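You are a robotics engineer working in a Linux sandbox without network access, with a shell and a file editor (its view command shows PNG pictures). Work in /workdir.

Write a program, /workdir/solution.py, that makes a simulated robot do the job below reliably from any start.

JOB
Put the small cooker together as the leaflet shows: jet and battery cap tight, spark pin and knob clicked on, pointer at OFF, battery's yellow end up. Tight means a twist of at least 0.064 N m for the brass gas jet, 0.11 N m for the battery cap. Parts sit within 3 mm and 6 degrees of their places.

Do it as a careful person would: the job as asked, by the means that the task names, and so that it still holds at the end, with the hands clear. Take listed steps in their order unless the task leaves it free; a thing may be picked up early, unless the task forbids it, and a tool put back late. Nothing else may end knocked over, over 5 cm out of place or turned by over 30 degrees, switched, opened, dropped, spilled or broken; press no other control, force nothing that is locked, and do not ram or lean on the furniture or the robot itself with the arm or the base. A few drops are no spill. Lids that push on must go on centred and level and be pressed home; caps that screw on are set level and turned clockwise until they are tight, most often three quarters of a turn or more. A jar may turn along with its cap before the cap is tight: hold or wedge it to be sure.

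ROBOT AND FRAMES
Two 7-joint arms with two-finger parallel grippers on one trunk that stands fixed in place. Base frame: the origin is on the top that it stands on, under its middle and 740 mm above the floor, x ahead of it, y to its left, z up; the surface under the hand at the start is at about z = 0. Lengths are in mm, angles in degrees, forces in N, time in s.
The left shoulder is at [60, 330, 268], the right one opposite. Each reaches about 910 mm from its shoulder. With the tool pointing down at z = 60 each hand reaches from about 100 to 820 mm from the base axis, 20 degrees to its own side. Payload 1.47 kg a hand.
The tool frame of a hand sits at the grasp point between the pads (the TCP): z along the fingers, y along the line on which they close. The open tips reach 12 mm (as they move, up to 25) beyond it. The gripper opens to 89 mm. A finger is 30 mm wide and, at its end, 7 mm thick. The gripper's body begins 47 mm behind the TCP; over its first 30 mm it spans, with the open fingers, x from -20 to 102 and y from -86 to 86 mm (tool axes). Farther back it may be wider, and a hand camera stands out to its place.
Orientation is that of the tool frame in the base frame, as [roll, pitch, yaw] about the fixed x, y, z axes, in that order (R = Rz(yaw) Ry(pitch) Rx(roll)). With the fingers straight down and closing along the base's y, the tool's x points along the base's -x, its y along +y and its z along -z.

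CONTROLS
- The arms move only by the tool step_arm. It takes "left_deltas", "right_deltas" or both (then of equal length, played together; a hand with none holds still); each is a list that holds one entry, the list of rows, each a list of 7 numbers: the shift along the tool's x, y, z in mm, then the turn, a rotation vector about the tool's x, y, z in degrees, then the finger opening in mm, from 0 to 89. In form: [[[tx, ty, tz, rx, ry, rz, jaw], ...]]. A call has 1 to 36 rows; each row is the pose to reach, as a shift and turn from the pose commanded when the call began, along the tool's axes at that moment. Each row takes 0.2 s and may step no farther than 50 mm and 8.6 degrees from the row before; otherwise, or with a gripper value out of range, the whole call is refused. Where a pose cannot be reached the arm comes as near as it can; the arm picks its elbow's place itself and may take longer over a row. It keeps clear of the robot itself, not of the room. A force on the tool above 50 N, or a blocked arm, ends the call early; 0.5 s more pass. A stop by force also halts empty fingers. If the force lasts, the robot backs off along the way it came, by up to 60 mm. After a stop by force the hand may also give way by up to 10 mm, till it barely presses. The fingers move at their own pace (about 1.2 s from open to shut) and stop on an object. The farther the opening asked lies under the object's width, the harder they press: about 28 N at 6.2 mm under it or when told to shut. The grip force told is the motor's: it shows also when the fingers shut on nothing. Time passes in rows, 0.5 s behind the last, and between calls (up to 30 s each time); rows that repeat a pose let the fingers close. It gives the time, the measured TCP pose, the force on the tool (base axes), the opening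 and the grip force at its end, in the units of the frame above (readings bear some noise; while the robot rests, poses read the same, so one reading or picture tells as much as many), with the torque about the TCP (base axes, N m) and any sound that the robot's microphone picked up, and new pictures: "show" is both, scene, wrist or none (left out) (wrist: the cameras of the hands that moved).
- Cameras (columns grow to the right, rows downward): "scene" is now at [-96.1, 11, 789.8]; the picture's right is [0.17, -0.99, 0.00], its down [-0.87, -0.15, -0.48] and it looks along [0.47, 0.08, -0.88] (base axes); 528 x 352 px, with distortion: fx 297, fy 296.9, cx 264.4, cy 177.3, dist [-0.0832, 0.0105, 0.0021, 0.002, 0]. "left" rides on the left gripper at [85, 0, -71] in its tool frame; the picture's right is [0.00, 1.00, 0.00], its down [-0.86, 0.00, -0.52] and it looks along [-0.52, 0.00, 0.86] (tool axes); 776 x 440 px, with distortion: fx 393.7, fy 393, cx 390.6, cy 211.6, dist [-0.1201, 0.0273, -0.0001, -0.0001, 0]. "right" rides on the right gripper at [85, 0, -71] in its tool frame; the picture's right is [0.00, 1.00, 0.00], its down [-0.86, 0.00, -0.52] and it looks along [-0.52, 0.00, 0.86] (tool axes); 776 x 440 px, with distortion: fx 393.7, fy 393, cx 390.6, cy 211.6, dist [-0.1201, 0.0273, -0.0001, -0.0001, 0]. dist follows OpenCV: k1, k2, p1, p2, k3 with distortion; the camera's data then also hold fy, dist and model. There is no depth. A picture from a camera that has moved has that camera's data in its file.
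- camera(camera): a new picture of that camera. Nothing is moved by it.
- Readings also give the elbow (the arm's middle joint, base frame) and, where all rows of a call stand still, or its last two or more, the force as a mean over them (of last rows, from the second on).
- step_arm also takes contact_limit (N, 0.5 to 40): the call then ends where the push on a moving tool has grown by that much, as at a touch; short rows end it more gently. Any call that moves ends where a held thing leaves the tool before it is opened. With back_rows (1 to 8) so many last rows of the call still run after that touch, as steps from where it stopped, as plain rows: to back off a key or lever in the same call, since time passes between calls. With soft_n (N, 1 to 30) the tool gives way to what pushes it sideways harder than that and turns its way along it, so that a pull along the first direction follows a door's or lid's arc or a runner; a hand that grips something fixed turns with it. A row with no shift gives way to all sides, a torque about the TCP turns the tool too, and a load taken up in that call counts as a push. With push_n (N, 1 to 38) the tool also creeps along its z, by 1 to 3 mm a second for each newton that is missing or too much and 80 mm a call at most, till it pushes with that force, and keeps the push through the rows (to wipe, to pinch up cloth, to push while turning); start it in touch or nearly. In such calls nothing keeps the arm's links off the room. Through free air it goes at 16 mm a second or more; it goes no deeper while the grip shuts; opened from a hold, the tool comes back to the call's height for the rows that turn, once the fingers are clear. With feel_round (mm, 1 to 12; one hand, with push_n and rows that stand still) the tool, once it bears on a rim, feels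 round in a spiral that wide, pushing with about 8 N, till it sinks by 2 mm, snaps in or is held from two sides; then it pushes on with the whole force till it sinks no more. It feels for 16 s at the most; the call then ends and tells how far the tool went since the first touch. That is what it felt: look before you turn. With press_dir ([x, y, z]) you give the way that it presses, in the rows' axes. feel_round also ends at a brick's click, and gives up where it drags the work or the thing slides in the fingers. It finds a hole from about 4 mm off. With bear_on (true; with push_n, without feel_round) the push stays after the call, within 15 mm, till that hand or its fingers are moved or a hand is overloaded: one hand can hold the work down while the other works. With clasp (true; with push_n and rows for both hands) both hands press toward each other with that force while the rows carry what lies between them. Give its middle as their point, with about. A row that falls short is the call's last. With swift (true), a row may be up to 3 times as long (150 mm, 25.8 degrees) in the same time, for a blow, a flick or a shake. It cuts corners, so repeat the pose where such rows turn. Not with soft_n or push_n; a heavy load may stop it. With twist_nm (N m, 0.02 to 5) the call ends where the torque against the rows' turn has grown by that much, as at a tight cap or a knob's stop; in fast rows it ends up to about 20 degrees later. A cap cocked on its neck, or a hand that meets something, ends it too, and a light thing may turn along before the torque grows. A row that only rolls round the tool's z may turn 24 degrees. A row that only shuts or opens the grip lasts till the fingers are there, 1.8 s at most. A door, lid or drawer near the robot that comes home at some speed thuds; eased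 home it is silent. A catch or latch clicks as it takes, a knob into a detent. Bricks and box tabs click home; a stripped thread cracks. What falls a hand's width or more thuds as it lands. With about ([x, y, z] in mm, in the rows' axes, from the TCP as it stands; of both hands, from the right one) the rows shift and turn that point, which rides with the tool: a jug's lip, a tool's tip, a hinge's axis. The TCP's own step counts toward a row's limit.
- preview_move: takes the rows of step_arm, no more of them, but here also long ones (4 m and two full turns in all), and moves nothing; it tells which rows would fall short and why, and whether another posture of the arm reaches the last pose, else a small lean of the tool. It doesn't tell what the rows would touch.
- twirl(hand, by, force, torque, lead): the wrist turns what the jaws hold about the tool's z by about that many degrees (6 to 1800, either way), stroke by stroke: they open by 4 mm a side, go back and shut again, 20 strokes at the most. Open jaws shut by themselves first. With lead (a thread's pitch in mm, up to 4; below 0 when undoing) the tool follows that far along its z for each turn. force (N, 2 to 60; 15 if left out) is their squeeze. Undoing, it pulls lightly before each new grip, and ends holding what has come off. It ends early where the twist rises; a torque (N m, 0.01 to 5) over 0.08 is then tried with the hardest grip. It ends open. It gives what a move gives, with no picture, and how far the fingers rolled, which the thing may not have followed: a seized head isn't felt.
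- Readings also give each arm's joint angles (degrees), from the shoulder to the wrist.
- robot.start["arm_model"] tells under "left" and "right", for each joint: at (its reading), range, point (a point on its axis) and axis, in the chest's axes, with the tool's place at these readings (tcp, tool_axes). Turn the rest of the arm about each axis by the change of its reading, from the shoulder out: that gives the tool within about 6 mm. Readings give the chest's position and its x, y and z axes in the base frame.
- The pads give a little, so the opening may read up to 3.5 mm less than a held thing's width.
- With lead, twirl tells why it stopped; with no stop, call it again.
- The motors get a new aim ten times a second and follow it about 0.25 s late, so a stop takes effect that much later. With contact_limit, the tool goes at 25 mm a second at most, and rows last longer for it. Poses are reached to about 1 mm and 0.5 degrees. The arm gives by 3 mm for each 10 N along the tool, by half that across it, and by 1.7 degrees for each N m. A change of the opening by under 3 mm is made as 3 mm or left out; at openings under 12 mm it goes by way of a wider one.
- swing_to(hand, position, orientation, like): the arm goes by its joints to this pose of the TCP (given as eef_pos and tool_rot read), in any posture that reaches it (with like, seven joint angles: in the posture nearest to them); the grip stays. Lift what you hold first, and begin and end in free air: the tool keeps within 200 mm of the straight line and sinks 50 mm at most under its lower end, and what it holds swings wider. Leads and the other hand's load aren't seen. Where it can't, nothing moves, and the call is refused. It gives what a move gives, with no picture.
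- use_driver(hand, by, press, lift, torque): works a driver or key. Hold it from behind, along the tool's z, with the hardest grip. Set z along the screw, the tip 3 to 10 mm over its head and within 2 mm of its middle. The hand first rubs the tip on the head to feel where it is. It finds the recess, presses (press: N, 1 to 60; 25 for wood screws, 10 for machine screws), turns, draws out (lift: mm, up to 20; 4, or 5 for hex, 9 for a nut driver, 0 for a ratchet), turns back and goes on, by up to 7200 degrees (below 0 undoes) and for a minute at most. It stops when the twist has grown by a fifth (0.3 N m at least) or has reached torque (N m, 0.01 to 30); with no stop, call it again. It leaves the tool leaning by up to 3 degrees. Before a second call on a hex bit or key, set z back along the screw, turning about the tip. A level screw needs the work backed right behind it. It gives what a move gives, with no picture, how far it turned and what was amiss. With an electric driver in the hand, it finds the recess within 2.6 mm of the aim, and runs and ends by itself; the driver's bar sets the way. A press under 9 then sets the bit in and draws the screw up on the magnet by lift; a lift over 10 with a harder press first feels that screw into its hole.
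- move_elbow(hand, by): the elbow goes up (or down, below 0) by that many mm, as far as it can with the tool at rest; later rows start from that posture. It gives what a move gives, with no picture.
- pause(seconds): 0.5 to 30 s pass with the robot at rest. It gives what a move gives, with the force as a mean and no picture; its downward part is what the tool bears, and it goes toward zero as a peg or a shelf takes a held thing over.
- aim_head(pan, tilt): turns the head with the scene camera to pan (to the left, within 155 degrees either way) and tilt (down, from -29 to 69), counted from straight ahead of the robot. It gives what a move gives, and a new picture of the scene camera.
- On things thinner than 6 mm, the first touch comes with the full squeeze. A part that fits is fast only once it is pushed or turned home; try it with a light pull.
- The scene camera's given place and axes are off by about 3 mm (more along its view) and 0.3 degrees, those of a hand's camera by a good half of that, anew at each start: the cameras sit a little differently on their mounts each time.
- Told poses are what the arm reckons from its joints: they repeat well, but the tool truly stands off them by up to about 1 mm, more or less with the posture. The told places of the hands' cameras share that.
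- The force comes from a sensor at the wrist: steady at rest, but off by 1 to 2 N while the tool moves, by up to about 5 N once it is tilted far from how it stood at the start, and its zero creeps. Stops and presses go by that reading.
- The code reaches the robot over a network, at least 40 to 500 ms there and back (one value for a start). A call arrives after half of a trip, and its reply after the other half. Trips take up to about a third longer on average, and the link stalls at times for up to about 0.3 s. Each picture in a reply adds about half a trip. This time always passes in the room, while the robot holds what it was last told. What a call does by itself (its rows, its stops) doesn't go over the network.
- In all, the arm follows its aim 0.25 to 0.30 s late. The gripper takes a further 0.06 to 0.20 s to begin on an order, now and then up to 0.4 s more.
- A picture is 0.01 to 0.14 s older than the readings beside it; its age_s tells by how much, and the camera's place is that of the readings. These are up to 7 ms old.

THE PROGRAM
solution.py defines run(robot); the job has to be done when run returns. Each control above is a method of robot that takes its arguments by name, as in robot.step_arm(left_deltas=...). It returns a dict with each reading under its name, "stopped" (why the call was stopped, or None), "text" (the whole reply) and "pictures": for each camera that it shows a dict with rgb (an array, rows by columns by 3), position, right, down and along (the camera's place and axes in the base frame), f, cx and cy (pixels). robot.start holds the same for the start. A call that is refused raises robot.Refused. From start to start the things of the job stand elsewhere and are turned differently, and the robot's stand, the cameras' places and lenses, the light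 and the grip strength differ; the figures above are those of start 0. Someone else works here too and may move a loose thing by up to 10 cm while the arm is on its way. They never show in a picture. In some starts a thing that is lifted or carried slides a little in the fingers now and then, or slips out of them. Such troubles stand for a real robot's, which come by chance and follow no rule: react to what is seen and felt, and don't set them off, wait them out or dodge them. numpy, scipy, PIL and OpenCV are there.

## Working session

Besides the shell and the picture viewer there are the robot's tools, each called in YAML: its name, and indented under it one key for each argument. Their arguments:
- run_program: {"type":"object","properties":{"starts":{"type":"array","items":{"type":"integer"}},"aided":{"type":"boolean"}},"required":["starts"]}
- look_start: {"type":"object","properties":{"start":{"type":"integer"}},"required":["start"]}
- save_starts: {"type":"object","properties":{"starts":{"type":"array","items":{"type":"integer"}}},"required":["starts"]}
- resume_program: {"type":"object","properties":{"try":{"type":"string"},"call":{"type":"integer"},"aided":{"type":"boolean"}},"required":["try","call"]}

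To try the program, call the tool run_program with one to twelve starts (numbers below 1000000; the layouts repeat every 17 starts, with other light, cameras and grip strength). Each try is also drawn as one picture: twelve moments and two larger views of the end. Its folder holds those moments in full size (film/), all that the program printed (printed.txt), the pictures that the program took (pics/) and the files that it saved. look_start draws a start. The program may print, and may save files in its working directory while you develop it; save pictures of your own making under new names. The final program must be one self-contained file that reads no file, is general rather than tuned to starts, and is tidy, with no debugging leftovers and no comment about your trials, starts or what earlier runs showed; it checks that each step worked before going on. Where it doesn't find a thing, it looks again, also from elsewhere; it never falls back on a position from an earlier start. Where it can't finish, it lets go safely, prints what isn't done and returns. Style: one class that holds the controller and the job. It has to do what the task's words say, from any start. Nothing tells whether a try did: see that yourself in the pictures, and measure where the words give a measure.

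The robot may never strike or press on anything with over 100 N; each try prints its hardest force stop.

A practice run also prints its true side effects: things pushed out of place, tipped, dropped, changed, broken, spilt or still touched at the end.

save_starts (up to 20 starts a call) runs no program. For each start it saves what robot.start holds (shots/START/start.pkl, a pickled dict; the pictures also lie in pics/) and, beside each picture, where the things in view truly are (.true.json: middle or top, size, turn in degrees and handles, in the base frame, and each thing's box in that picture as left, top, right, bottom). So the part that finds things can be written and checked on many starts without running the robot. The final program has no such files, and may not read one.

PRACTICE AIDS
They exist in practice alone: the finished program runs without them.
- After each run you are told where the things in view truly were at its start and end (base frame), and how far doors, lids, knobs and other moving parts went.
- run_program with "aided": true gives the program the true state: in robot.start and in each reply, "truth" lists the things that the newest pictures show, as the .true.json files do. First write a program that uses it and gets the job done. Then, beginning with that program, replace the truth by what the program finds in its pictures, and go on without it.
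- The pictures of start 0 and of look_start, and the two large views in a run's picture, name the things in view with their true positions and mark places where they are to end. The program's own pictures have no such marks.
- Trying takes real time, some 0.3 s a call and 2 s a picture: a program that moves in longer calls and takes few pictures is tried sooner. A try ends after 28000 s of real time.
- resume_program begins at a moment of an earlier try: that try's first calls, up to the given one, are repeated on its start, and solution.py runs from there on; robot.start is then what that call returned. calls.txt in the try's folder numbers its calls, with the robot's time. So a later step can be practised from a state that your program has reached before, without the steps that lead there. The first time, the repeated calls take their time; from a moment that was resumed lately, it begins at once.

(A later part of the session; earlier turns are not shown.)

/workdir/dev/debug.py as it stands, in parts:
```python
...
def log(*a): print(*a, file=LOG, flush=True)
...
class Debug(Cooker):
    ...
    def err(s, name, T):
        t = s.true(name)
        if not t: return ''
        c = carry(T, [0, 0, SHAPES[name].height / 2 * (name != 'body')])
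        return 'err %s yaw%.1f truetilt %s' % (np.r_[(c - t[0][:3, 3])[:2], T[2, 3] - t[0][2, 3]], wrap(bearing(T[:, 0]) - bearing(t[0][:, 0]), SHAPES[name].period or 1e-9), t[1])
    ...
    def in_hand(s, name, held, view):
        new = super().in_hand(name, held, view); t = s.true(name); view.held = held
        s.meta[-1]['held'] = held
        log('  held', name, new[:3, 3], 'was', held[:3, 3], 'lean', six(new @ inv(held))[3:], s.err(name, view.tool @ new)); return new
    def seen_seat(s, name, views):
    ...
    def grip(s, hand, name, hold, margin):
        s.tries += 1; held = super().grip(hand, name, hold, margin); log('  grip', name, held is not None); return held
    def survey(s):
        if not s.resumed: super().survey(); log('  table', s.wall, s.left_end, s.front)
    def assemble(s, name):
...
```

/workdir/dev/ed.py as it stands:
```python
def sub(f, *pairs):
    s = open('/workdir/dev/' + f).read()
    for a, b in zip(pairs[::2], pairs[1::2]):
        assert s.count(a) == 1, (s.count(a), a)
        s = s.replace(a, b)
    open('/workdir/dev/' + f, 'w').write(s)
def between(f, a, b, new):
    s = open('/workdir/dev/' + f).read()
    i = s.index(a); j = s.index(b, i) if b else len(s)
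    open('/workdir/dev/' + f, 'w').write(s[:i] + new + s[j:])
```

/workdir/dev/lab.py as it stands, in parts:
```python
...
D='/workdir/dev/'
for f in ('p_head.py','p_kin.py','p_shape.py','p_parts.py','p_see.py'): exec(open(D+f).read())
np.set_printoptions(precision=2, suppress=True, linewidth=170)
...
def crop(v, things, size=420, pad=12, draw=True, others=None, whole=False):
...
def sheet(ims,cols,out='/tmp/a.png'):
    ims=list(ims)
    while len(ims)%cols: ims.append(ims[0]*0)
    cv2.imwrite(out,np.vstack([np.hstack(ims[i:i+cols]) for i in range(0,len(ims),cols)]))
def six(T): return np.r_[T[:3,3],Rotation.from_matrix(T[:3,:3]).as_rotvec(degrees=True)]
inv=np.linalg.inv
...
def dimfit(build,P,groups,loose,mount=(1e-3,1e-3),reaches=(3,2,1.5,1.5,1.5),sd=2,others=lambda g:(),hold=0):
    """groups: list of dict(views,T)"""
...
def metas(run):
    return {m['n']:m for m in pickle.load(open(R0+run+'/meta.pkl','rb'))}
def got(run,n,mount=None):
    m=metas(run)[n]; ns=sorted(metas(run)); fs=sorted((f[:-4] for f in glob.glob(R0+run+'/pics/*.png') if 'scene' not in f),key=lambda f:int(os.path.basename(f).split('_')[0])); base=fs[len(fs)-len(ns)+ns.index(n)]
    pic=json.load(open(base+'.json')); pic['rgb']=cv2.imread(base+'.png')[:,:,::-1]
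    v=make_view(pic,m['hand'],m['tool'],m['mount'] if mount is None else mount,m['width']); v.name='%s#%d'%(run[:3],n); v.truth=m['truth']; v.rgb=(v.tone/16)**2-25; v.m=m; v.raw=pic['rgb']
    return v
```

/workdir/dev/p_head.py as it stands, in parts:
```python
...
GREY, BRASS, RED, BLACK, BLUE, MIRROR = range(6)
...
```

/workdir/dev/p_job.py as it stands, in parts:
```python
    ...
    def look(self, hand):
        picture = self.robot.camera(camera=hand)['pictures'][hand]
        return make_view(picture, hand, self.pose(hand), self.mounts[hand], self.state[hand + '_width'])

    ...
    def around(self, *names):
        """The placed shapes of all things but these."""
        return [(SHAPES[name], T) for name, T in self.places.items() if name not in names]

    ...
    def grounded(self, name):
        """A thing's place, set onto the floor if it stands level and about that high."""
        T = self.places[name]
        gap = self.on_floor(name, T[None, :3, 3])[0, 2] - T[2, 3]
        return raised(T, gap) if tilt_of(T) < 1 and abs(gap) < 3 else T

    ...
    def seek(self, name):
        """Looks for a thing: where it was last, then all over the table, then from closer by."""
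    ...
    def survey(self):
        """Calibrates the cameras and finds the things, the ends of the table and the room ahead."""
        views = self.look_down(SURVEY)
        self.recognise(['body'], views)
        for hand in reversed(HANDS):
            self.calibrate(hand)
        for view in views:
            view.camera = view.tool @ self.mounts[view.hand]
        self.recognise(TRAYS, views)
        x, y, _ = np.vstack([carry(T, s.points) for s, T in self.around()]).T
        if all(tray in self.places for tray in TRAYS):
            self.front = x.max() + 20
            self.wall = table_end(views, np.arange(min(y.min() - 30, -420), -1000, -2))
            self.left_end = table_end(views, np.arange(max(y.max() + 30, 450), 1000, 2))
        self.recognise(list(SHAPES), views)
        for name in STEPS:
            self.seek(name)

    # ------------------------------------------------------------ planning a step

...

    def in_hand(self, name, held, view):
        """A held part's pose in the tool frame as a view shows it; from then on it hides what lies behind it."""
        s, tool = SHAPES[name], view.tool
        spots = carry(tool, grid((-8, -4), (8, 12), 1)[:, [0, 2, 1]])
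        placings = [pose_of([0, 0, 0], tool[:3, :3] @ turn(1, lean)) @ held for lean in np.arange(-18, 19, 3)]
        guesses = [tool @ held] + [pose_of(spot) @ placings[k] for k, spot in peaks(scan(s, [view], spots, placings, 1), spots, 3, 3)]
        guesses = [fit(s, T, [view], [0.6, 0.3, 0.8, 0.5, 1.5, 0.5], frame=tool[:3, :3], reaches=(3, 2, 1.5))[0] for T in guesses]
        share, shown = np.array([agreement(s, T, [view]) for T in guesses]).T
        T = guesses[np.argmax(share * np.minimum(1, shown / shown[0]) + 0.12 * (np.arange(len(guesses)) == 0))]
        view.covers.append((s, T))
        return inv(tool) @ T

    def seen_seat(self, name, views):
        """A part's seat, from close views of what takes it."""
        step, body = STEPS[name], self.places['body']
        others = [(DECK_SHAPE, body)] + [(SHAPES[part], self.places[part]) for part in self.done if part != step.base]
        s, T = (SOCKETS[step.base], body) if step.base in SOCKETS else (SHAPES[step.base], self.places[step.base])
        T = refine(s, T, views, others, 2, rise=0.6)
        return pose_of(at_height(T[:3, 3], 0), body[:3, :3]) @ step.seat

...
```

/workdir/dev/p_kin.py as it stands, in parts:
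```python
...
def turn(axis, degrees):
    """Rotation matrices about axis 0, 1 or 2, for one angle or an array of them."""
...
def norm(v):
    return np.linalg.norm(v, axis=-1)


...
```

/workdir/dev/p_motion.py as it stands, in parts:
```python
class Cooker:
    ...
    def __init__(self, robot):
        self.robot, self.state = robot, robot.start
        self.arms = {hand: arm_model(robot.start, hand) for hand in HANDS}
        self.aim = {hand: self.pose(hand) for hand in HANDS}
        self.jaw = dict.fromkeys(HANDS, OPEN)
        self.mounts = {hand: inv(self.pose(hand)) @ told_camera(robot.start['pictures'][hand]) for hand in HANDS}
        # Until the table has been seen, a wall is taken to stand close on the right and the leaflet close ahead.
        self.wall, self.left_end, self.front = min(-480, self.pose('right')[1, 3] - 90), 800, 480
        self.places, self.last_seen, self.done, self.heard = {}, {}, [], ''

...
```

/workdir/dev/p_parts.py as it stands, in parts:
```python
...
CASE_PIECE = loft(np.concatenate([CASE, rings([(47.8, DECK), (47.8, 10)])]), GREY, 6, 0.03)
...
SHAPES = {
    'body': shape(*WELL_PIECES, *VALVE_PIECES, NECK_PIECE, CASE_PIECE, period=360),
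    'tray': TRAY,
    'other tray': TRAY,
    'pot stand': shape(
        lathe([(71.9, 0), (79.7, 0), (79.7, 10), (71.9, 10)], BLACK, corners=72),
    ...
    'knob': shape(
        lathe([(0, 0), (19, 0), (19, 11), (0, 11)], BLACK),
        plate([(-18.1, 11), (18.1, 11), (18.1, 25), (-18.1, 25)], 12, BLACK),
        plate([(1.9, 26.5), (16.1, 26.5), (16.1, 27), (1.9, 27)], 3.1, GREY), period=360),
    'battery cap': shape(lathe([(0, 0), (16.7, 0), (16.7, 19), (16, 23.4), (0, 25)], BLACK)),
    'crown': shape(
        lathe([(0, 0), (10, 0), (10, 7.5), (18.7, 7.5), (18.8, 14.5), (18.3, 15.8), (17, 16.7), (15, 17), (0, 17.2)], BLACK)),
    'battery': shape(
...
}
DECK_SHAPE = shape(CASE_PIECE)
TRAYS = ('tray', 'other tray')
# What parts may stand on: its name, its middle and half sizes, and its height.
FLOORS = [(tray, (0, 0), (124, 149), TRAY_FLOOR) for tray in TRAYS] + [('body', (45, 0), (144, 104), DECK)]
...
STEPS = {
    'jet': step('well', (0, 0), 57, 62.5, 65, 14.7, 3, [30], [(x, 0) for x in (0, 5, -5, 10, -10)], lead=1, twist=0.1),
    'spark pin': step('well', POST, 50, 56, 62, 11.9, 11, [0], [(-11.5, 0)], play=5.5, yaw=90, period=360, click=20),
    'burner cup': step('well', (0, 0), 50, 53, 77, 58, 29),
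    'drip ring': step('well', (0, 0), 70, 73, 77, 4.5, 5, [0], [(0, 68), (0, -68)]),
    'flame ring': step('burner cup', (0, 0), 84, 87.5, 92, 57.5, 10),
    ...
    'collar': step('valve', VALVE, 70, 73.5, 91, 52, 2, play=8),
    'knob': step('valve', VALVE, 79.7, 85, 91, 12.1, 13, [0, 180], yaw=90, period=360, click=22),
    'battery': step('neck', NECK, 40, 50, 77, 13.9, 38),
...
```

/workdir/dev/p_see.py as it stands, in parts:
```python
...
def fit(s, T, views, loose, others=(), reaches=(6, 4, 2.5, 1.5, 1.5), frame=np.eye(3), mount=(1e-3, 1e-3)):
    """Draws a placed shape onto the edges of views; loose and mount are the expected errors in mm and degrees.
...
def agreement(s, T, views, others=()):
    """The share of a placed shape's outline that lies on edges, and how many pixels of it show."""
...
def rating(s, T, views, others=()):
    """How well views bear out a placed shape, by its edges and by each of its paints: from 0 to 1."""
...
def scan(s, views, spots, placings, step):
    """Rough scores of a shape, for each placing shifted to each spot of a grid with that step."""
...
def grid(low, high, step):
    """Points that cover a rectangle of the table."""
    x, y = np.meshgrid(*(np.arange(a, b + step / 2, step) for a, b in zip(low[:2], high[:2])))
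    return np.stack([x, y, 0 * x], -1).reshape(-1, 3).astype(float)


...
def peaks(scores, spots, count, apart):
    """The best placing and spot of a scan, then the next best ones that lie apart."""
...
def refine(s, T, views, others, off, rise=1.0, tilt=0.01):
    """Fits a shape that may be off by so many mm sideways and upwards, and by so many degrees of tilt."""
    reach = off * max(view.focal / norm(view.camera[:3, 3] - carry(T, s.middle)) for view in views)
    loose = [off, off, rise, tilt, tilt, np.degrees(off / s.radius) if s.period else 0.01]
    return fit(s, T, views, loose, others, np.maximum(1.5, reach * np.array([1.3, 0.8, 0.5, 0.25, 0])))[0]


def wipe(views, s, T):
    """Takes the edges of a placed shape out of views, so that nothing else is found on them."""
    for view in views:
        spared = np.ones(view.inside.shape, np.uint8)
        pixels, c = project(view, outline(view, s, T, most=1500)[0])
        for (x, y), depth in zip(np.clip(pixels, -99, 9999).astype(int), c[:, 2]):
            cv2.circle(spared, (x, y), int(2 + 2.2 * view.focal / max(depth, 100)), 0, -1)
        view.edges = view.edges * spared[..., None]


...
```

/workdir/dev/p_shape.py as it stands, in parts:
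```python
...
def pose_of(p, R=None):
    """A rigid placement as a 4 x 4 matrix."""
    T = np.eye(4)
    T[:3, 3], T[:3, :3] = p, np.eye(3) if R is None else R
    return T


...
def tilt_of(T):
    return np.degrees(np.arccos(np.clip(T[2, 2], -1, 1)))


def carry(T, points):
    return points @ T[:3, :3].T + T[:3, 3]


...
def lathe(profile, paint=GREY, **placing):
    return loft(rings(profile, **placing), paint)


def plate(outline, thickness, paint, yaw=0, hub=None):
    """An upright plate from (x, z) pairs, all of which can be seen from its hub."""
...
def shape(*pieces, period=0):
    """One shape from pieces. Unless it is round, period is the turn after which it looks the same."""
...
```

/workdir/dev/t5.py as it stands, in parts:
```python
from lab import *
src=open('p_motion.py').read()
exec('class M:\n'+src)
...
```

View /tmp/a.png

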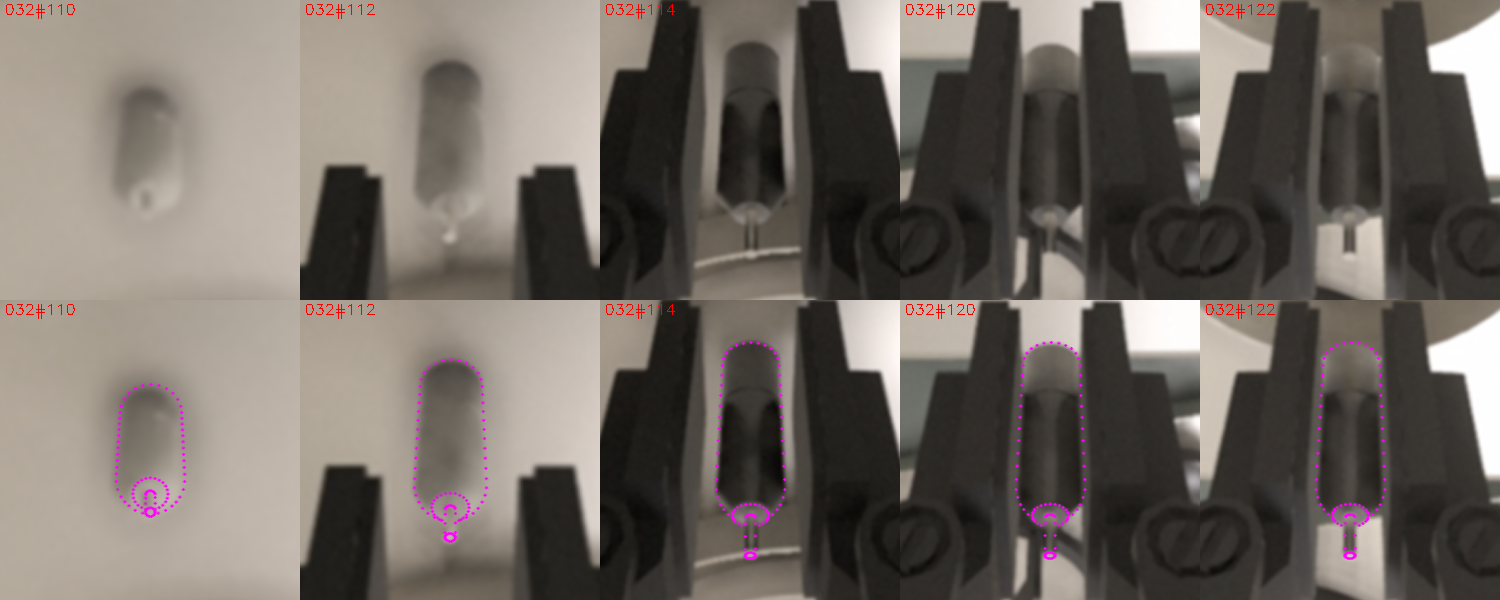

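```bash
cd /workdir; L=runs/032_start5/log.txt; awk '/^   #(9[0-9]|10[0-5]|17[0-9]|18[0-4]|33[3-9]|34[0-8]|36[6-9]|370|38[9]|39[0-9]) /' $L | cut -c1-190 | sed 's/ommanded pose now lies.*got//'
```

```text
   #90 t187 r step_ [256.3 111.4  87.6] yaw29 tilt0 F [0.2 0.  0.1] Tz0.01 w24.1     
   #91 t188 r step_ [257.1 111.8  87.4] yaw29 tilt0 F [-0.1  0.   0.1] Tz0.01 w24.1     
   #92 t207 r twirl [257.  111.9  86.1] yaw-151 tilt0 F [ 0.2 -0.1 -0.1] Tz0.00 w24.1 {'by': 360, 'lead': 1, 'torque': 0.08000000000000002, 'force': 22}   rolled 360.0 
   #93 t236 r twirl [256.5 111.6  84.8] yaw-151 tilt0 F [0.  0.  0.1] Tz-0.01 w24.1 {'by': 360, 'lead': 1, 'torque': 0.08000000000000002, 'force': 22}   rolled 360.0 
   #94 t271 r twirl [256.9 112.   83.7] yaw-142 tilt0 F [0.2 0.  0.1] Tz0.00 w24.1 {'by': 360, 'lead': 1, 'torque': 0.08000000000000002, 'force': 22} STOP the twist at the wrist rose to the 
   #95 t272 r step_ [256.9 112.   83.7] yaw-142 tilt0 F [ 0.  -0.1  0.1] Tz0.00 w24.1     
   #96 t274 r step_ [256.9 112.   83.6] yaw-143 tilt0 F [0.  0.2 0.1] Tz-0.03 w14.8     
   #97 t276 r step_ [256.9 112.   83.6] yaw-145 tilt0 F [-0.1  0.1  0.3] Tz0.06 w14.8     
   #98 t277 r step_ [256.9 112.   83.6] yaw-146 tilt1 F [0.4 0.1 0.3] Tz0.06 w14.8     
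   #99 t279 r step_ [256.9 112.   83.6] yaw-148 tilt1 F [ 0.5 -0.1  0.1] Tz0.07 w14.8     
   #100 t280 r step_ [256.9 112.   83.6] yaw-150 tilt1 F [0.4 0.1 0.2] Tz0.07 w14.8     
   #101 t282 r step_ [256.9 112.   83.6] yaw-152 tilt1 F [ 0.1 -0.3  0.4] Tz0.18 w14.8     
   #102 t283 r step_ [256.9 112.   83.6] yaw-153 tilt1 F [ 0.1 -0.1  0.1] Tz0.00 w24.1     
   #103 t285 r step_ [256.6 112.1 103.8] yaw-153 tilt1 F [ 0.   0.  -0.3] Tz-0.01 w24.1     
   #104 t286 r step_ [256.1 112.3 190.5] yaw-153 tilt1 F [0.2 0.2 0.1] Tz-0.01 w24.1     
   #105 t289 r step_ [256.2 112.2 190.1] yaw-153 tilt1 F [0.1 0.2 0.3] Tz0.00 w88.9     
   #170 t397 r step_ [264.8 133.1  96.9] yaw75 tilt3 F [0.  0.2 0.5] Tz0.02 w11.5     
   #171 t398 r step_ [264.9 132.8  99.9] yaw75 tilt3 F [-0.1  0.1 -0.2] Tz0.01 w11.5     
   #172 t399 r step_ [263.  134.6 100.8] yaw75 tilt3 F [ 0.3 -0.1 -0.4] Tz0.01 w11.5     
   #173 t402 r step_ [263.1 135.3  95.3] yaw75 tilt3 F [ 0.7  1.4 -0.8] Tz0.01 w11.5 {'contact_limit': 2.5} STOP    
   #174 t404 r step_ [263.2 135.4  91.8] yaw75 tilt4 F [1.4 3.3 1.7] Tz0.01 w11.5 {'push_n': 4}    
   #175 t407 r step_ [263.6 136.4  84.7] yaw75 tilt4 F [-3.4 -8.2 21.4] Tz0.02 w11.5 {'push_n': 20}  HEARD snap  
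   #176 t409 r step_ [263.6 136.5  84.7] yaw75 tilt4 F [-0.5 -1.5  9.2] Tz0.01 w11.5     
   #177 t411 r step_ [263.6 136.5  84.7] yaw75 tilt4 F [0.8 1.9 3.2] Tz-0.01 w11.5     
   #178 t412 r step_ [263.6 136.5  84.7] yaw75 tilt4 F [1.3 3.  1.4] Tz-0.01 w11.5     
   #179 t414 r step_ [263.6 136.5  84.7] yaw75 tilt4 F [ 2.8  6.4 -4.4] Tz0.01 w11.5     
   #180 t416 r step_ [263.6 136.5  84.7] yaw75 tilt4 F [ 1.8  4.4 -0.7] Tz0.01 w11.5     
   #181 t418 r step_ [263.4 136.2  84.4] yaw75 tilt4 F [-0.3 -0.5 -0.5] Tz0.01 w17.6     
   #182 t419 r step_ [263.  135.5 104.5] yaw75 tilt3 F [ 0.1  0.1 -0.1] Tz0.02 w17.6     
   #183 t421 r step_ [263.2 136.3 190.5] yaw75 tilt3 F [ 0.2  0.2 -0.1] Tz0.01 w17.6     
   #184 t423 r step_ [263.2 136.2 190. ] yaw75 tilt3 F [0.3 0.1 0. ] Tz0.01 w88.9     
   #333 look
   #334 t692 l step_ [376.   22.7 132.9] yaw75 tilt4 F [ 0.7 -0.1 -0.4] Tz0.01 w11.9 {'contact_limit': 8}    
   #335 t694 l step_ [376.3  22.9 126.3] yaw75 tilt4 F [ 0.6  0.  -0.5] Tz0.01 w11.9 {'contact_limit': 2.5} STOP    
   #336 t696 l step_ [376.7  23.4 119. ] yaw75 tilt4 F [-0.8  2.2  4.5] Tz0.01 w11.9 {'push_n': 4}    
   #337 t698 l step_ [376.7  23.4 119. ] yaw75 tilt4 F [-0.8  2.2  4.5] Tz0.01 w11.9     
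   #338 t699 l step_ [376.7  23.4 119.2] yaw75 tilt4 F [0.6 0.6 0.9] Tz0.01 w11.9     
   #339 t703 l step_ [376.7  23.7 116.8] yaw75 tilt3 F [-7.4  8.3 22. ] Tz0.01 w11.9 {'push_n': 22}  HEARD snap  
   #340 t705 l step_ [376.6  23.8 116.8] yaw75 tilt3 F [-2.6  3.6  9.1] Tz0.04 w11.9     
   #341 t707 l step_ [376.6  23.8 116.8] yaw75 tilt3 F [0.  0.  2.1] Tz0.01 w11.9     
   #342 t708 l step_ [376.6  23.8 116.8] yaw75 tilt3 F [ 1.2 -0.5 -0.5] Tz0.00 w11.9     
   #343 t710 l step_ [376.5  23.7 116.8] yaw75 tilt4 F [ 2.3 -0.7 -5.9] Tz0.05 w11.9     
   #344 t712 l step_ [376.5  23.7 116.8] yaw75 tilt4 F [ 0.3  0.8 -1.6] Tz0.03 w11.9     
   #345 t714 l step_ [376.5  23.6 116.9] yaw75 tilt4 F [ 0.5 -0.5  0.2] Tz0.01 w21.2     
   #346 t715 l step_ [376.3  24.2 136.8] yaw75 tilt4 F [ 0.3 -0.3 -0.4] Tz0.00 w21.2     
   #347 t716 l step_ [376.6  24.6 190.8] yaw75 tilt4 F [ 0.7 -0.1 -0.2] Tz0.00 w21.2     
   #348 t719 l step_ [376.6  24.6 190.4] yaw75 tilt4 F [ 0.6 -0.1 -0.1] Tz0.00 w88.9     
   #366 t752 r step_ [406.3 127.  144.6] yaw89 tilt0 F [ 0.2 -0.3  0.2] Tz0.01 w14.0 {'contact_limit': 8}    
   #367 t758 r step_ [406.6 127.2 107.6] yaw89 tilt0 F [ 0.   1.  -0.3] Tz0.00 w14.0 {'contact_limit': 2.5} STOP    
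   #368 t759 r step_ [406.2 126.7 108. ] yaw90 tilt0 F [ 0.2 -0.2  0.3] Tz0.00 w22.7     
   #369 t761 r step_ [406.7 126.6 128.7] yaw90 tilt0 F [ 0.1 -0.3  0.1] Tz0.00 w22.7     
   #370 t763 r step_ [406.4 126.8 190.8] yaw90 tilt0 F [ 0.2 -0.3  0.3] Tz0.00 w22.7     
   #389 look
   #390 t801 l step_ [405.6 128.8 131.1] yaw-120 tilt0 F [ 0.2 -0.4  0. ] Tz0.00 w32.4 {'contact_limit': 8}    
   #391 t805 l step_ [404.9 128.6 110.6] yaw-120 tilt0 F [ 0.4 -0.5  0.1] Tz0.02 w32.0 {'contact_limit': 2.5} STOP    
   #392 t825 l twirl [404.8 128.2 109. ] yaw60 tilt0 F [ 0.3 -0.4 -0.4] Tz0.00 w48.2 {'by': 360, 'lead': 2, 'torque': 0.136, 'force': 22}   rolled 360.0 
   #393 t862 l twirl [404.6 128.7 106.2] yaw127 tilt0 F [ 0.1 -0.6 -0.3] Tz0.00 w48.2 {'by': 360, 'lead': 2, 'torque': 0.136, 'force': 22} STOP the twist at the wrist rose to the torque aske
   #394 t864 l step_ [404.6 128.7 106.2] yaw127 tilt0 F [ 0.1 -0.6 -0.2] Tz0.00 w48.2     
   #395 t866 l step_ [404.6 128.7 106.2] yaw127 tilt0 F [ 0.  -0.4  0. ] Tz0.00 w32.0     
   #396 t867 l step_ [404.6 128.7 106.2] yaw126 tilt0 F [ 0.4 -1.  -0.2] Tz0.20 w32.0     
   #397 t869 l step_ [404.6 128.7 106.2] yaw125 tilt0 F [ 0.4 -0.7 -0.3] Tz0.00 w41.0     
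   #398 t870 l step_ [404.7 128.7 125.9] yaw125 tilt0 F [ 0.7 -0.5 -0.5] Tz0.00 w41.0     
   #399 t872 l step_ [404.5 128.9 189.9] yaw125 tilt0 F [ 0.6 -0.2 -0.5] Tz0.00 w41.0     
```

```bash
cd /workdir/dev; cat > t19.py <<'E'
from lab import *
run='032_start5'; M=metas(run); ims=[]
for name in ('crown','battery','collar'):
  s=SHAPES[name]; ns=[n for n in sorted(M) if M[n]['cur']==name]; V=[got(run,n) for n in ns[:3]]
  T=V[2].m['places'][name]; T[2,3]=4; T=refine(s,T,V,(),2,rise=0.01); print(name,six(T),rating(s,T,V))
  for v in V[1:]: ims+= [crop(v,[(s,T)],size=300,pad=15,draw=False),crop(v,[(s,T)],size=300,pad=15)]
sheet(ims,4)
E
python3 t19.py
```

```text
crown [252.05 358.22   4.    -0.     0.     0.  ] 0.5746362447235376
battery [ 442.21 -290.99    4.     -0.      0.      0.  ] 0.6132363276429171
collar [ 222.48 -142.15    4.     -0.     -0.      0.  ] 0.890271853704574
```

View /tmp/a.png

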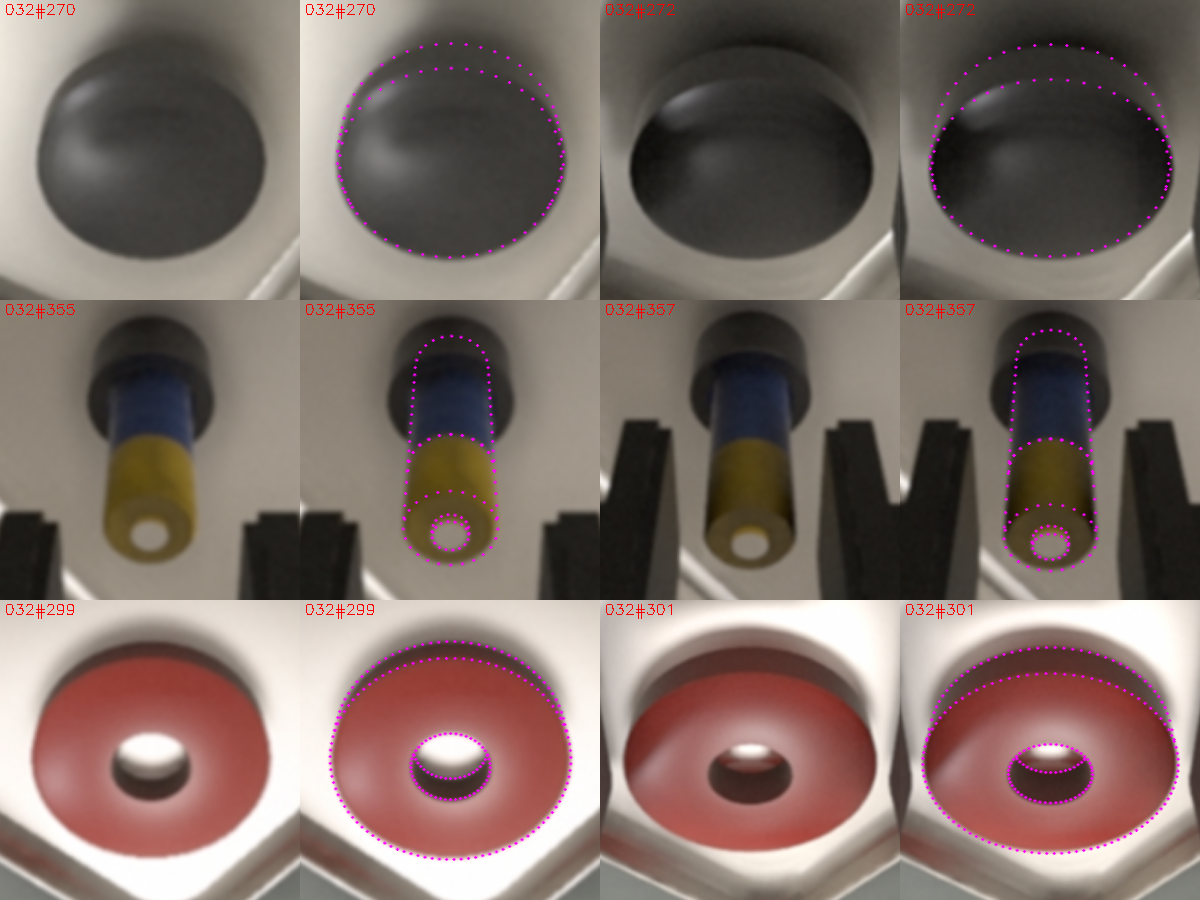

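```bash
cd /workdir/dev; cat > t19.py <<'E'
from lab import *
run='032_start5'; M=metas(run); ims=[]
name='crown'; s=SHAPES[name]; ns=[n for n in sorted(M) if M[n]['cur']==name]; V=[got(run,n) for n in ns]
T=V[2].m['places'][name].copy(); T[2,3]=4
T2=V[-1].m['places'][name].copy(); T2[2,3]=96
def build(p): return shape(lathe([(0,0),(10,0),(10,p.a),(p.r,p.a),(p.r2,p.b),(p.r2-.5,p.b+1.3),(p.r2-1.8,p.b+2.2),(15,p.b+2.5),(0,p.b+2.8)],BLACK))
G=[dict(views=V[:3],T=T),dict(views=V[-1:],T=T2)]+[dict(views=[v],T=v.tool@pose_of([0,0,33.1],np.diag([-1,1,-1.])),loose=[.5,.3,.3,.01,.01,.01]) for v in V[3:5]]
P,s=dimfit(build,dict(a=7.5,r=18.7,r2=18.8,b=14.5),G,[2,2,0.2,.01,.01,.01])
for g in G:
    print(six(g['T']),rating(s,g['T'],g['views']))
    ims+=[crop(g['views'][-1],[(s,g['T'])],size=300,pad=15)]
name='battery'; ns=[n for n in sorted(M) if M[n]['cur']==name]; V=[got(run,n) for n in ns[:3]]; T=V[2].m['places'][name].copy(); T[2,3]=4
def build(p): return shape(lathe([(7.3,0),(p.r,0),(p.r,p.h),(7.3,p.h)],BLACK))
G=[dict(views=V,T=T)]
P,s=dimfit(build,dict(r=11.3,h=11),G,[1,1,0.2,.01,.01,.01],others=lambda g:[(SHAPES['battery'],T)])
ims+=[crop(V[-1],[(s,G[0]['T'])],size=300,pad=15)]
sheet(ims,5)
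E
python3 t19.py
```

```text
a=6.86(0.44) r=18.74(0.10) r2=19.29(0.06) b=13.59(0.37)
[252.09 358.19   4.44  -0.     0.     0.  ] 0.7515272942851418
[256.78 112.15  96.11   0.01   0.01 -16.33] 0.6821319431470753
[255.83 112.68 166.35   0.14  -0.02 164.4 ] 0.624781308001378
[256.52 112.39 128.38   0.29  -0.04 164.4 ] 0.6287470890877661
r=11.29(0.06) h=13.03(0.27)
```

View /tmp/a.png

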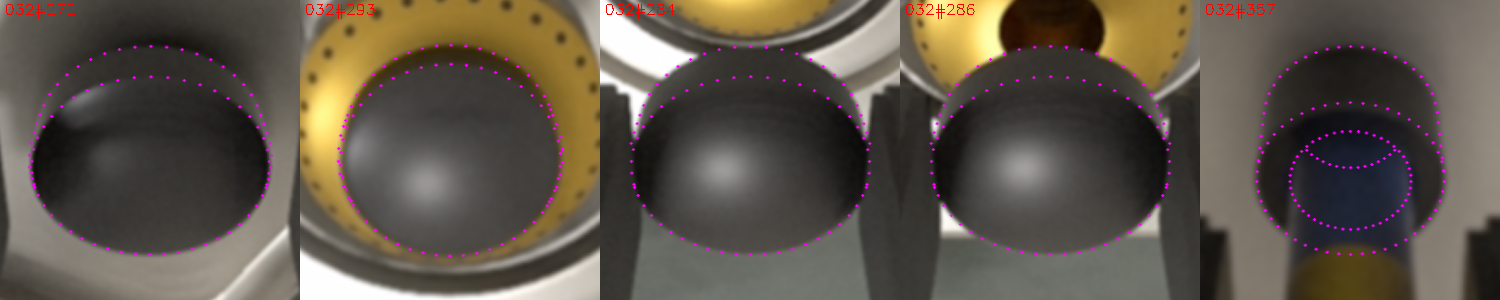

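```bash
cd /workdir/dev; cat > e.py <<'E'
from ed import *
sub('p_parts.py', "(10, 7.5), (18.7, 7.5), (18.8, 14.5), (18.3, 15.8), (17, 16.7), (15, 17), (0, 17.2)]", "(10, 7), (18.8, 7), (19.25, 13.8), (18.8, 15.1), (17.5, 16), (15, 16.5), (0, 17.5)]",
"DECK_SHAPE = shape(CASE_PIECE)\n", "DECK_SHAPE = shape(CASE_PIECE)\nBATTERY_HOLDER = shape(lathe([(7.3, 0), (11.3, 0), (11.3, 14), (7.3, 14)], BLACK, corners=32))\n")
sub('p_motion.py', "self.places, self.last_seen, self.done, self.heard = {}, {}, [], ''", "self.places, self.last_seen, self.fixtures, self.done, self.heard = {}, {}, [], [], ''")
sub('p_job.py', "for name, T in self.places.items() if name not in names]", "for name, T in self.places.items() if name not in names] + self.fixtures",
'''        for name in STEPS:
            self.seek(name)
''','''        for name in STEPS:
            self.seek(name)
        self.fixtures.append((BATTERY_HOLDER, self.grounded('battery')))
''')
between('p_job.py', "    def in_hand(", "    def seen_seat(", '''    def in_hand(self, name, held, view):
        """A held part's pose in the tool frame as a view shows it; from then on it hides what lies behind it."""
        T = in_fingers(SHAPES[name], held, view)
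        view.covers.append((SHAPES[name], T))
        return inv(view.tool) @ T

''')
sub('p_see.py', "def wipe(", '''def in_fingers(s, held, view):
    """The placement of a shape that was gripped so in the tool frame, unless a view shows clearly that it has slid."""
    tool, view = view.tool, SimpleNamespace(**vars(view) | {'inside': view.free})
    pivot = pose_of([held[0, 3], 0, 15])
    placings = [pose_of([0, 0, 0], tool[:3, :3]) @ pivot @ pose_of([0, 0, 0], turn(1, lean)) @ inv(pivot) @ held for lean in range(-18, 19, 3)]
    spots = carry(tool, grid((-2, -3), (2, 12), 1)[:, [0, 2, 1]])
    kept = fit(s, tool @ held, [view], [0.4, 0.2, 0.05, 0.01, 0.01, 0.01], frame=tool[:3, :3], reaches=(2.5, 1.5))[0]
    slid = [kept] + [pose_of(spot) @ placings[k] for k, spot in peaks(scan(s, [view], spots, placings, 1), spots, 3, 3)]
    guesses = [kept] + [fit(s, T, [view], [0.4, 0.2, 0.8, 0.5, 1.5, 0.5], frame=tool[:3, :3], reaches=(5, 3, 2, 1.5))[0] for T in slid]
    share, shown = np.array([agreement(s, T, [view]) for T in guesses]).T
    view.dbg = share * np.minimum(1, shown / shown[0]); DBG.append((view.dbg, [inv(tool) @ T for T in guesses]))
    return guesses[np.argmax(share * np.minimum(1, shown / shown[0]) + 0.15 * (np.arange(len(guesses)) == 0))]
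DBG = []


def wipe(''')
sub('debug.py', '''s.err(name, view.tool @ new)); return new''', '''s.err(name, view.tool @ new), (DBG[-1][0] * 100).astype(int))
        if t:
            d = (t[0][:3, 3] + [0, 0, SHAPES[name].height / 2] - carry(view.tool @ held, [0, 0, SHAPES[name].height / 2])) @ view.tool[:3, :3]
            if norm(d) > 2.8 or abs(t[1] - tilt_of(view.tool @ held)) > 2.5: log('  SLID', name, d, t[1]); print('slid', name, d, t[1])
        return new''',
"log('  grip', name, held is not None); return held", '''log('  grip', name, held is not None)
        if held is not None: s.look(hand); s.meta[-1]['ref'] = held
        return held''')
E
python3 e.py; cat > t20.py <<'E'
from lab import *
run=sys.argv[1]; M=metas(run); last=None
for n in sorted(M):
    m=M[n]
    if 'held' in m:
        if last!=m['cur']: held=m['held']
        last=m['cur']; v=got(run,n); T=in_fingers(SHAPES[m['cur']],held,v); sc,G=DBG[-1]; k=sc[1:].argmax()+1
        print(m['cur'],n,(sc*100).astype(int),(G[0]-held)[:3,3],(G[k]-held)[:3,3],six(G[k]@inv(held))[3:])
E
python3 t20.py 032_start5
```

```text
jet 85 [52 53 53 42 23] [-0.24 -0.02 -0.  ] [ 0.8  -0.01 -2.24] [-0.01 -3.9  -0.02]
jet 87 [51 50 52 36 22] [-0.23 -0.02 -0.01] [ 0.89 -0.02 -2.41] [-0.03 -3.68 -0.01]
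spark pin 120 [60 59 55 59 38] [-0.1  -0.04  0.  ] [-0.94 -0.01  0.86] [ 0.01  0.44 -0.  ]
spark pin 122 [55 56 47 42 35] [ 0.05 -0.02 -0.  ] [ 0.11 -0.03  0.03] [-0.03  0.21  0.  ]
burner cup 208 [85 84 85 44 42] [ 0.11  0.   -0.01] [-0.02  0.05 -0.12] [-0.21 -0.15  0.15]
burner cup 210 [84 84 83 44 37] [ 0.12  0.   -0.01] [ 0.07  0.03 -0.17] [-0.16 -0.11  0.17]
drip ring 231 [31 54 61 41 44] [-0.    0.28  0.01] [-0.91  0.33  1.88] [-0.98 -0.43  0.02]
drip ring 233 [34 56 68 34 27] [-0.09  0.27  0.01] [-0.93  0.31  1.97] [-1.03 -0.38 -0.  ]
flame ring 254 [87 90 90 79 74] [-0.2   0.    0.01] [-0.62  0.01  0.59] [-0.08  0.05 -0.03]
flame ring 256 [78 87 87 69 47] [-0.18 -0.    0.01] [-0.65  0.01  0.65] [-0.14  0.02 -0.02]
crown 284 [44 69 69 46 63] [-0.29 -0.01  0.01] [-1.84 -0.02  2.1 ] [ 0.03 -0.21  0.  ]
crown 286 [48 70 69 71 59] [-0.3  -0.01  0.01] [ 0.68  0.01 -0.06] [-0.06  2.11  0.  ]
collar 307 [72 83 83 77 72] [-0.01  0.01 -0.02] [-0.11  0.02 -0.29] [-0.31 -0.3  -0.05]
collar 309 [73 80 84 80 34] [-0.1   0.01 -0.01] [ 0.68  0.03 -1.06] [-0.33  0.53 -0.03]
knob 331 [69 80 77 77 66] [-0.18 -0.01 -0.  ] [-0.03 -0.01  0.15] [-0.08  2.9   0.02]
knob 333 [59 77 68 76 64] [-0.12 -0.01 -0.01] [ 0.09 -0.01 -0.14] [-0.07  2.74  0.05]
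battery 363 [78 76 78 75 37] [-0.1  -0.01  0.  ] [-1.6   0.06  1.56] [-0.26  0.02  0.  ]
battery 365 [72 70 70 70 42] [-0.05  0.02  0.  ] [-0.73  0.05  0.63] [-0.19  0.03  0.  ]
battery cap 387 [64 64 70 63 38] [-0.36 -0.    0.  ] [-1.37 -0.01 -0.13] [ 0.01 -6.83  0.  ]
battery cap 389 [64 65 68 65 40] [-0.38 -0.03  0.  ] [-1.4  -0.05  0.  ] [-0.08 -6.66 -0.  ]
pot stand 414 [79 80 80 77 78] [-0.05 -0.03 -0.01] [-0.09 -0.05 -0.16] [ 0.04 -0.13  0.05]
pot stand 416 [82 82 81 80 80] [-0.04 -0.02 -0.01] [-0.08 -0.04 -0.17] [ 0.03 -0.12  0.04]
```

```bash
cd /workdir/dev; cat > t19.py <<'E'
from lab import *
run='032_start5'; M=metas(run); ims=[]
name='knob'; s=SHAPES[name]; ns=[n for n in sorted(M) if M[n]['cur']==name]; V=[got(run,n) for n in ns]
T=V[2].m['places'][name].copy(); T[2,3]=4
T2=V[-1].m['places'][name].copy(); T2[2,3]=79.7
def build(p): return shape(lathe([(0,0),(p.r0,0),(p.r,p.h),(0,p.h)],BLACK),plate([(-p.l0,p.h),(p.l0,p.h),(p.l,p.t),(-p.l,p.t)],p.w,BLACK),plate([(p.a,p.m-.5),(p.b,p.m-.5),(p.b,p.m),(p.a,p.m)],3.1,GREY),period=360)
G=[dict(views=V[:3],T=T),dict(views=V[-1:],T=T2)]+[dict(views=[v],T=v.tool@V[3].m['held'],loose=[.5,.5,.3,.01,.01,.3]) for v in V[3:5]]
for g in G: ims+=[crop(g['views'][-1],[(s,g['T'])],size=330,pad=15)]
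P,s=dimfit(build,dict(r0=19,r=19,h=11,l0=18.1,l=18.1,t=25,w=12,a=1.9,b=16.1,m=27),G,[2,2,0.2,.01,.01,2])
for g in G:
    print(six(g['T']),rating(s,g['T'],g['views']))
    ims+=[crop(g['views'][-1],[(s,g['T'])],size=330,pad=15,draw=False)]
sheet(ims,4)
E
python3 t19.py
```

```text
r0=18.89(0.07) r=18.78(0.04) h=12.07(0.16) l0=18.70(0.09) l=18.45(0.14) t=24.73(0.20) w=11.20(0.06) a=2.80(0.44) b=17.12(0.57) m=26.48(0.47)
[ 253.55 -253.9     3.94    0.      0.    102.71] 0.7437600125862326
[377.    25.36  79.68   0.01  -0.    75.38] 0.6910470131401464
[377.91  24.86 149.84   0.26   0.19  74.35] 0.7927099171489812
[376.8   25.17 115.09   1.67  -2.91  74.23] 0.7796815450571961
```

View /tmp/a.png

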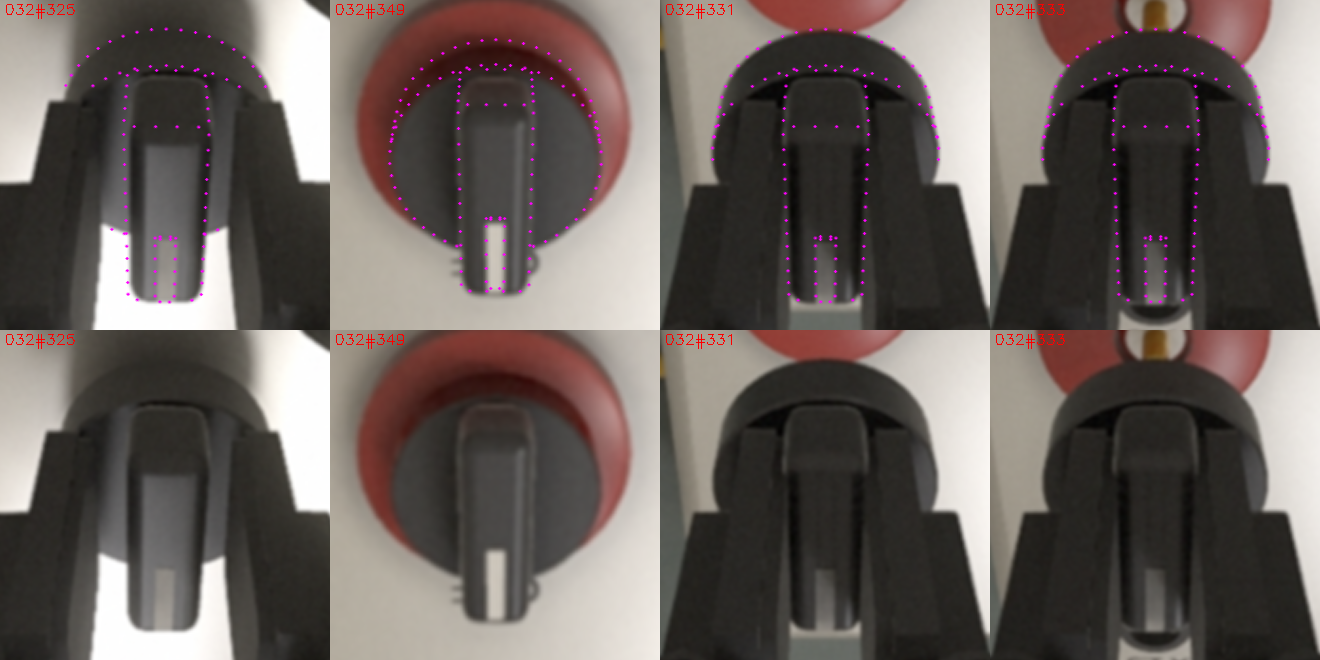

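```bash
cd /workdir/dev; cat > e.py <<'E'
from ed import *
between('p_parts.py', "        lathe([(0, 0), (19, 0), (19, 11)", "    'battery cap': shape(", '''        lathe([(0, 0), (18.9, 0), (18.8, 12), (0, 12)], BLACK),
        plate([(-18.5, 12), (18.5, 12), (18.3, 25), (17.4, 26.5), (-17.4, 26.5), (-18.3, 25)], 11.4, BLACK),
        plate([(2.2, 26.5), (16.6, 26.5), (16.6, 27), (2.2, 27)], 3.1, GREY), period=360),
''')
sub('p_parts.py', "91, 12.1, 13, [0, 180]", "91, 12.1, 14.5, [0, 180]")
E
python3 e.py; python3 t20.py 032_start5 | grep knob; ./mk
```

```text
knob 331 [73 67 78 67 62] [-0.11 -0.01 -0.  ] [ 0.86 -0.01 -1.9 ] [-0.04 -0.57  0.06]
knob 333 [70 67 61 62 53] [-0.1  -0.01 -0.  ] [-0.01 -0.   -0.12] [-0.12  0.53  0.06]
```

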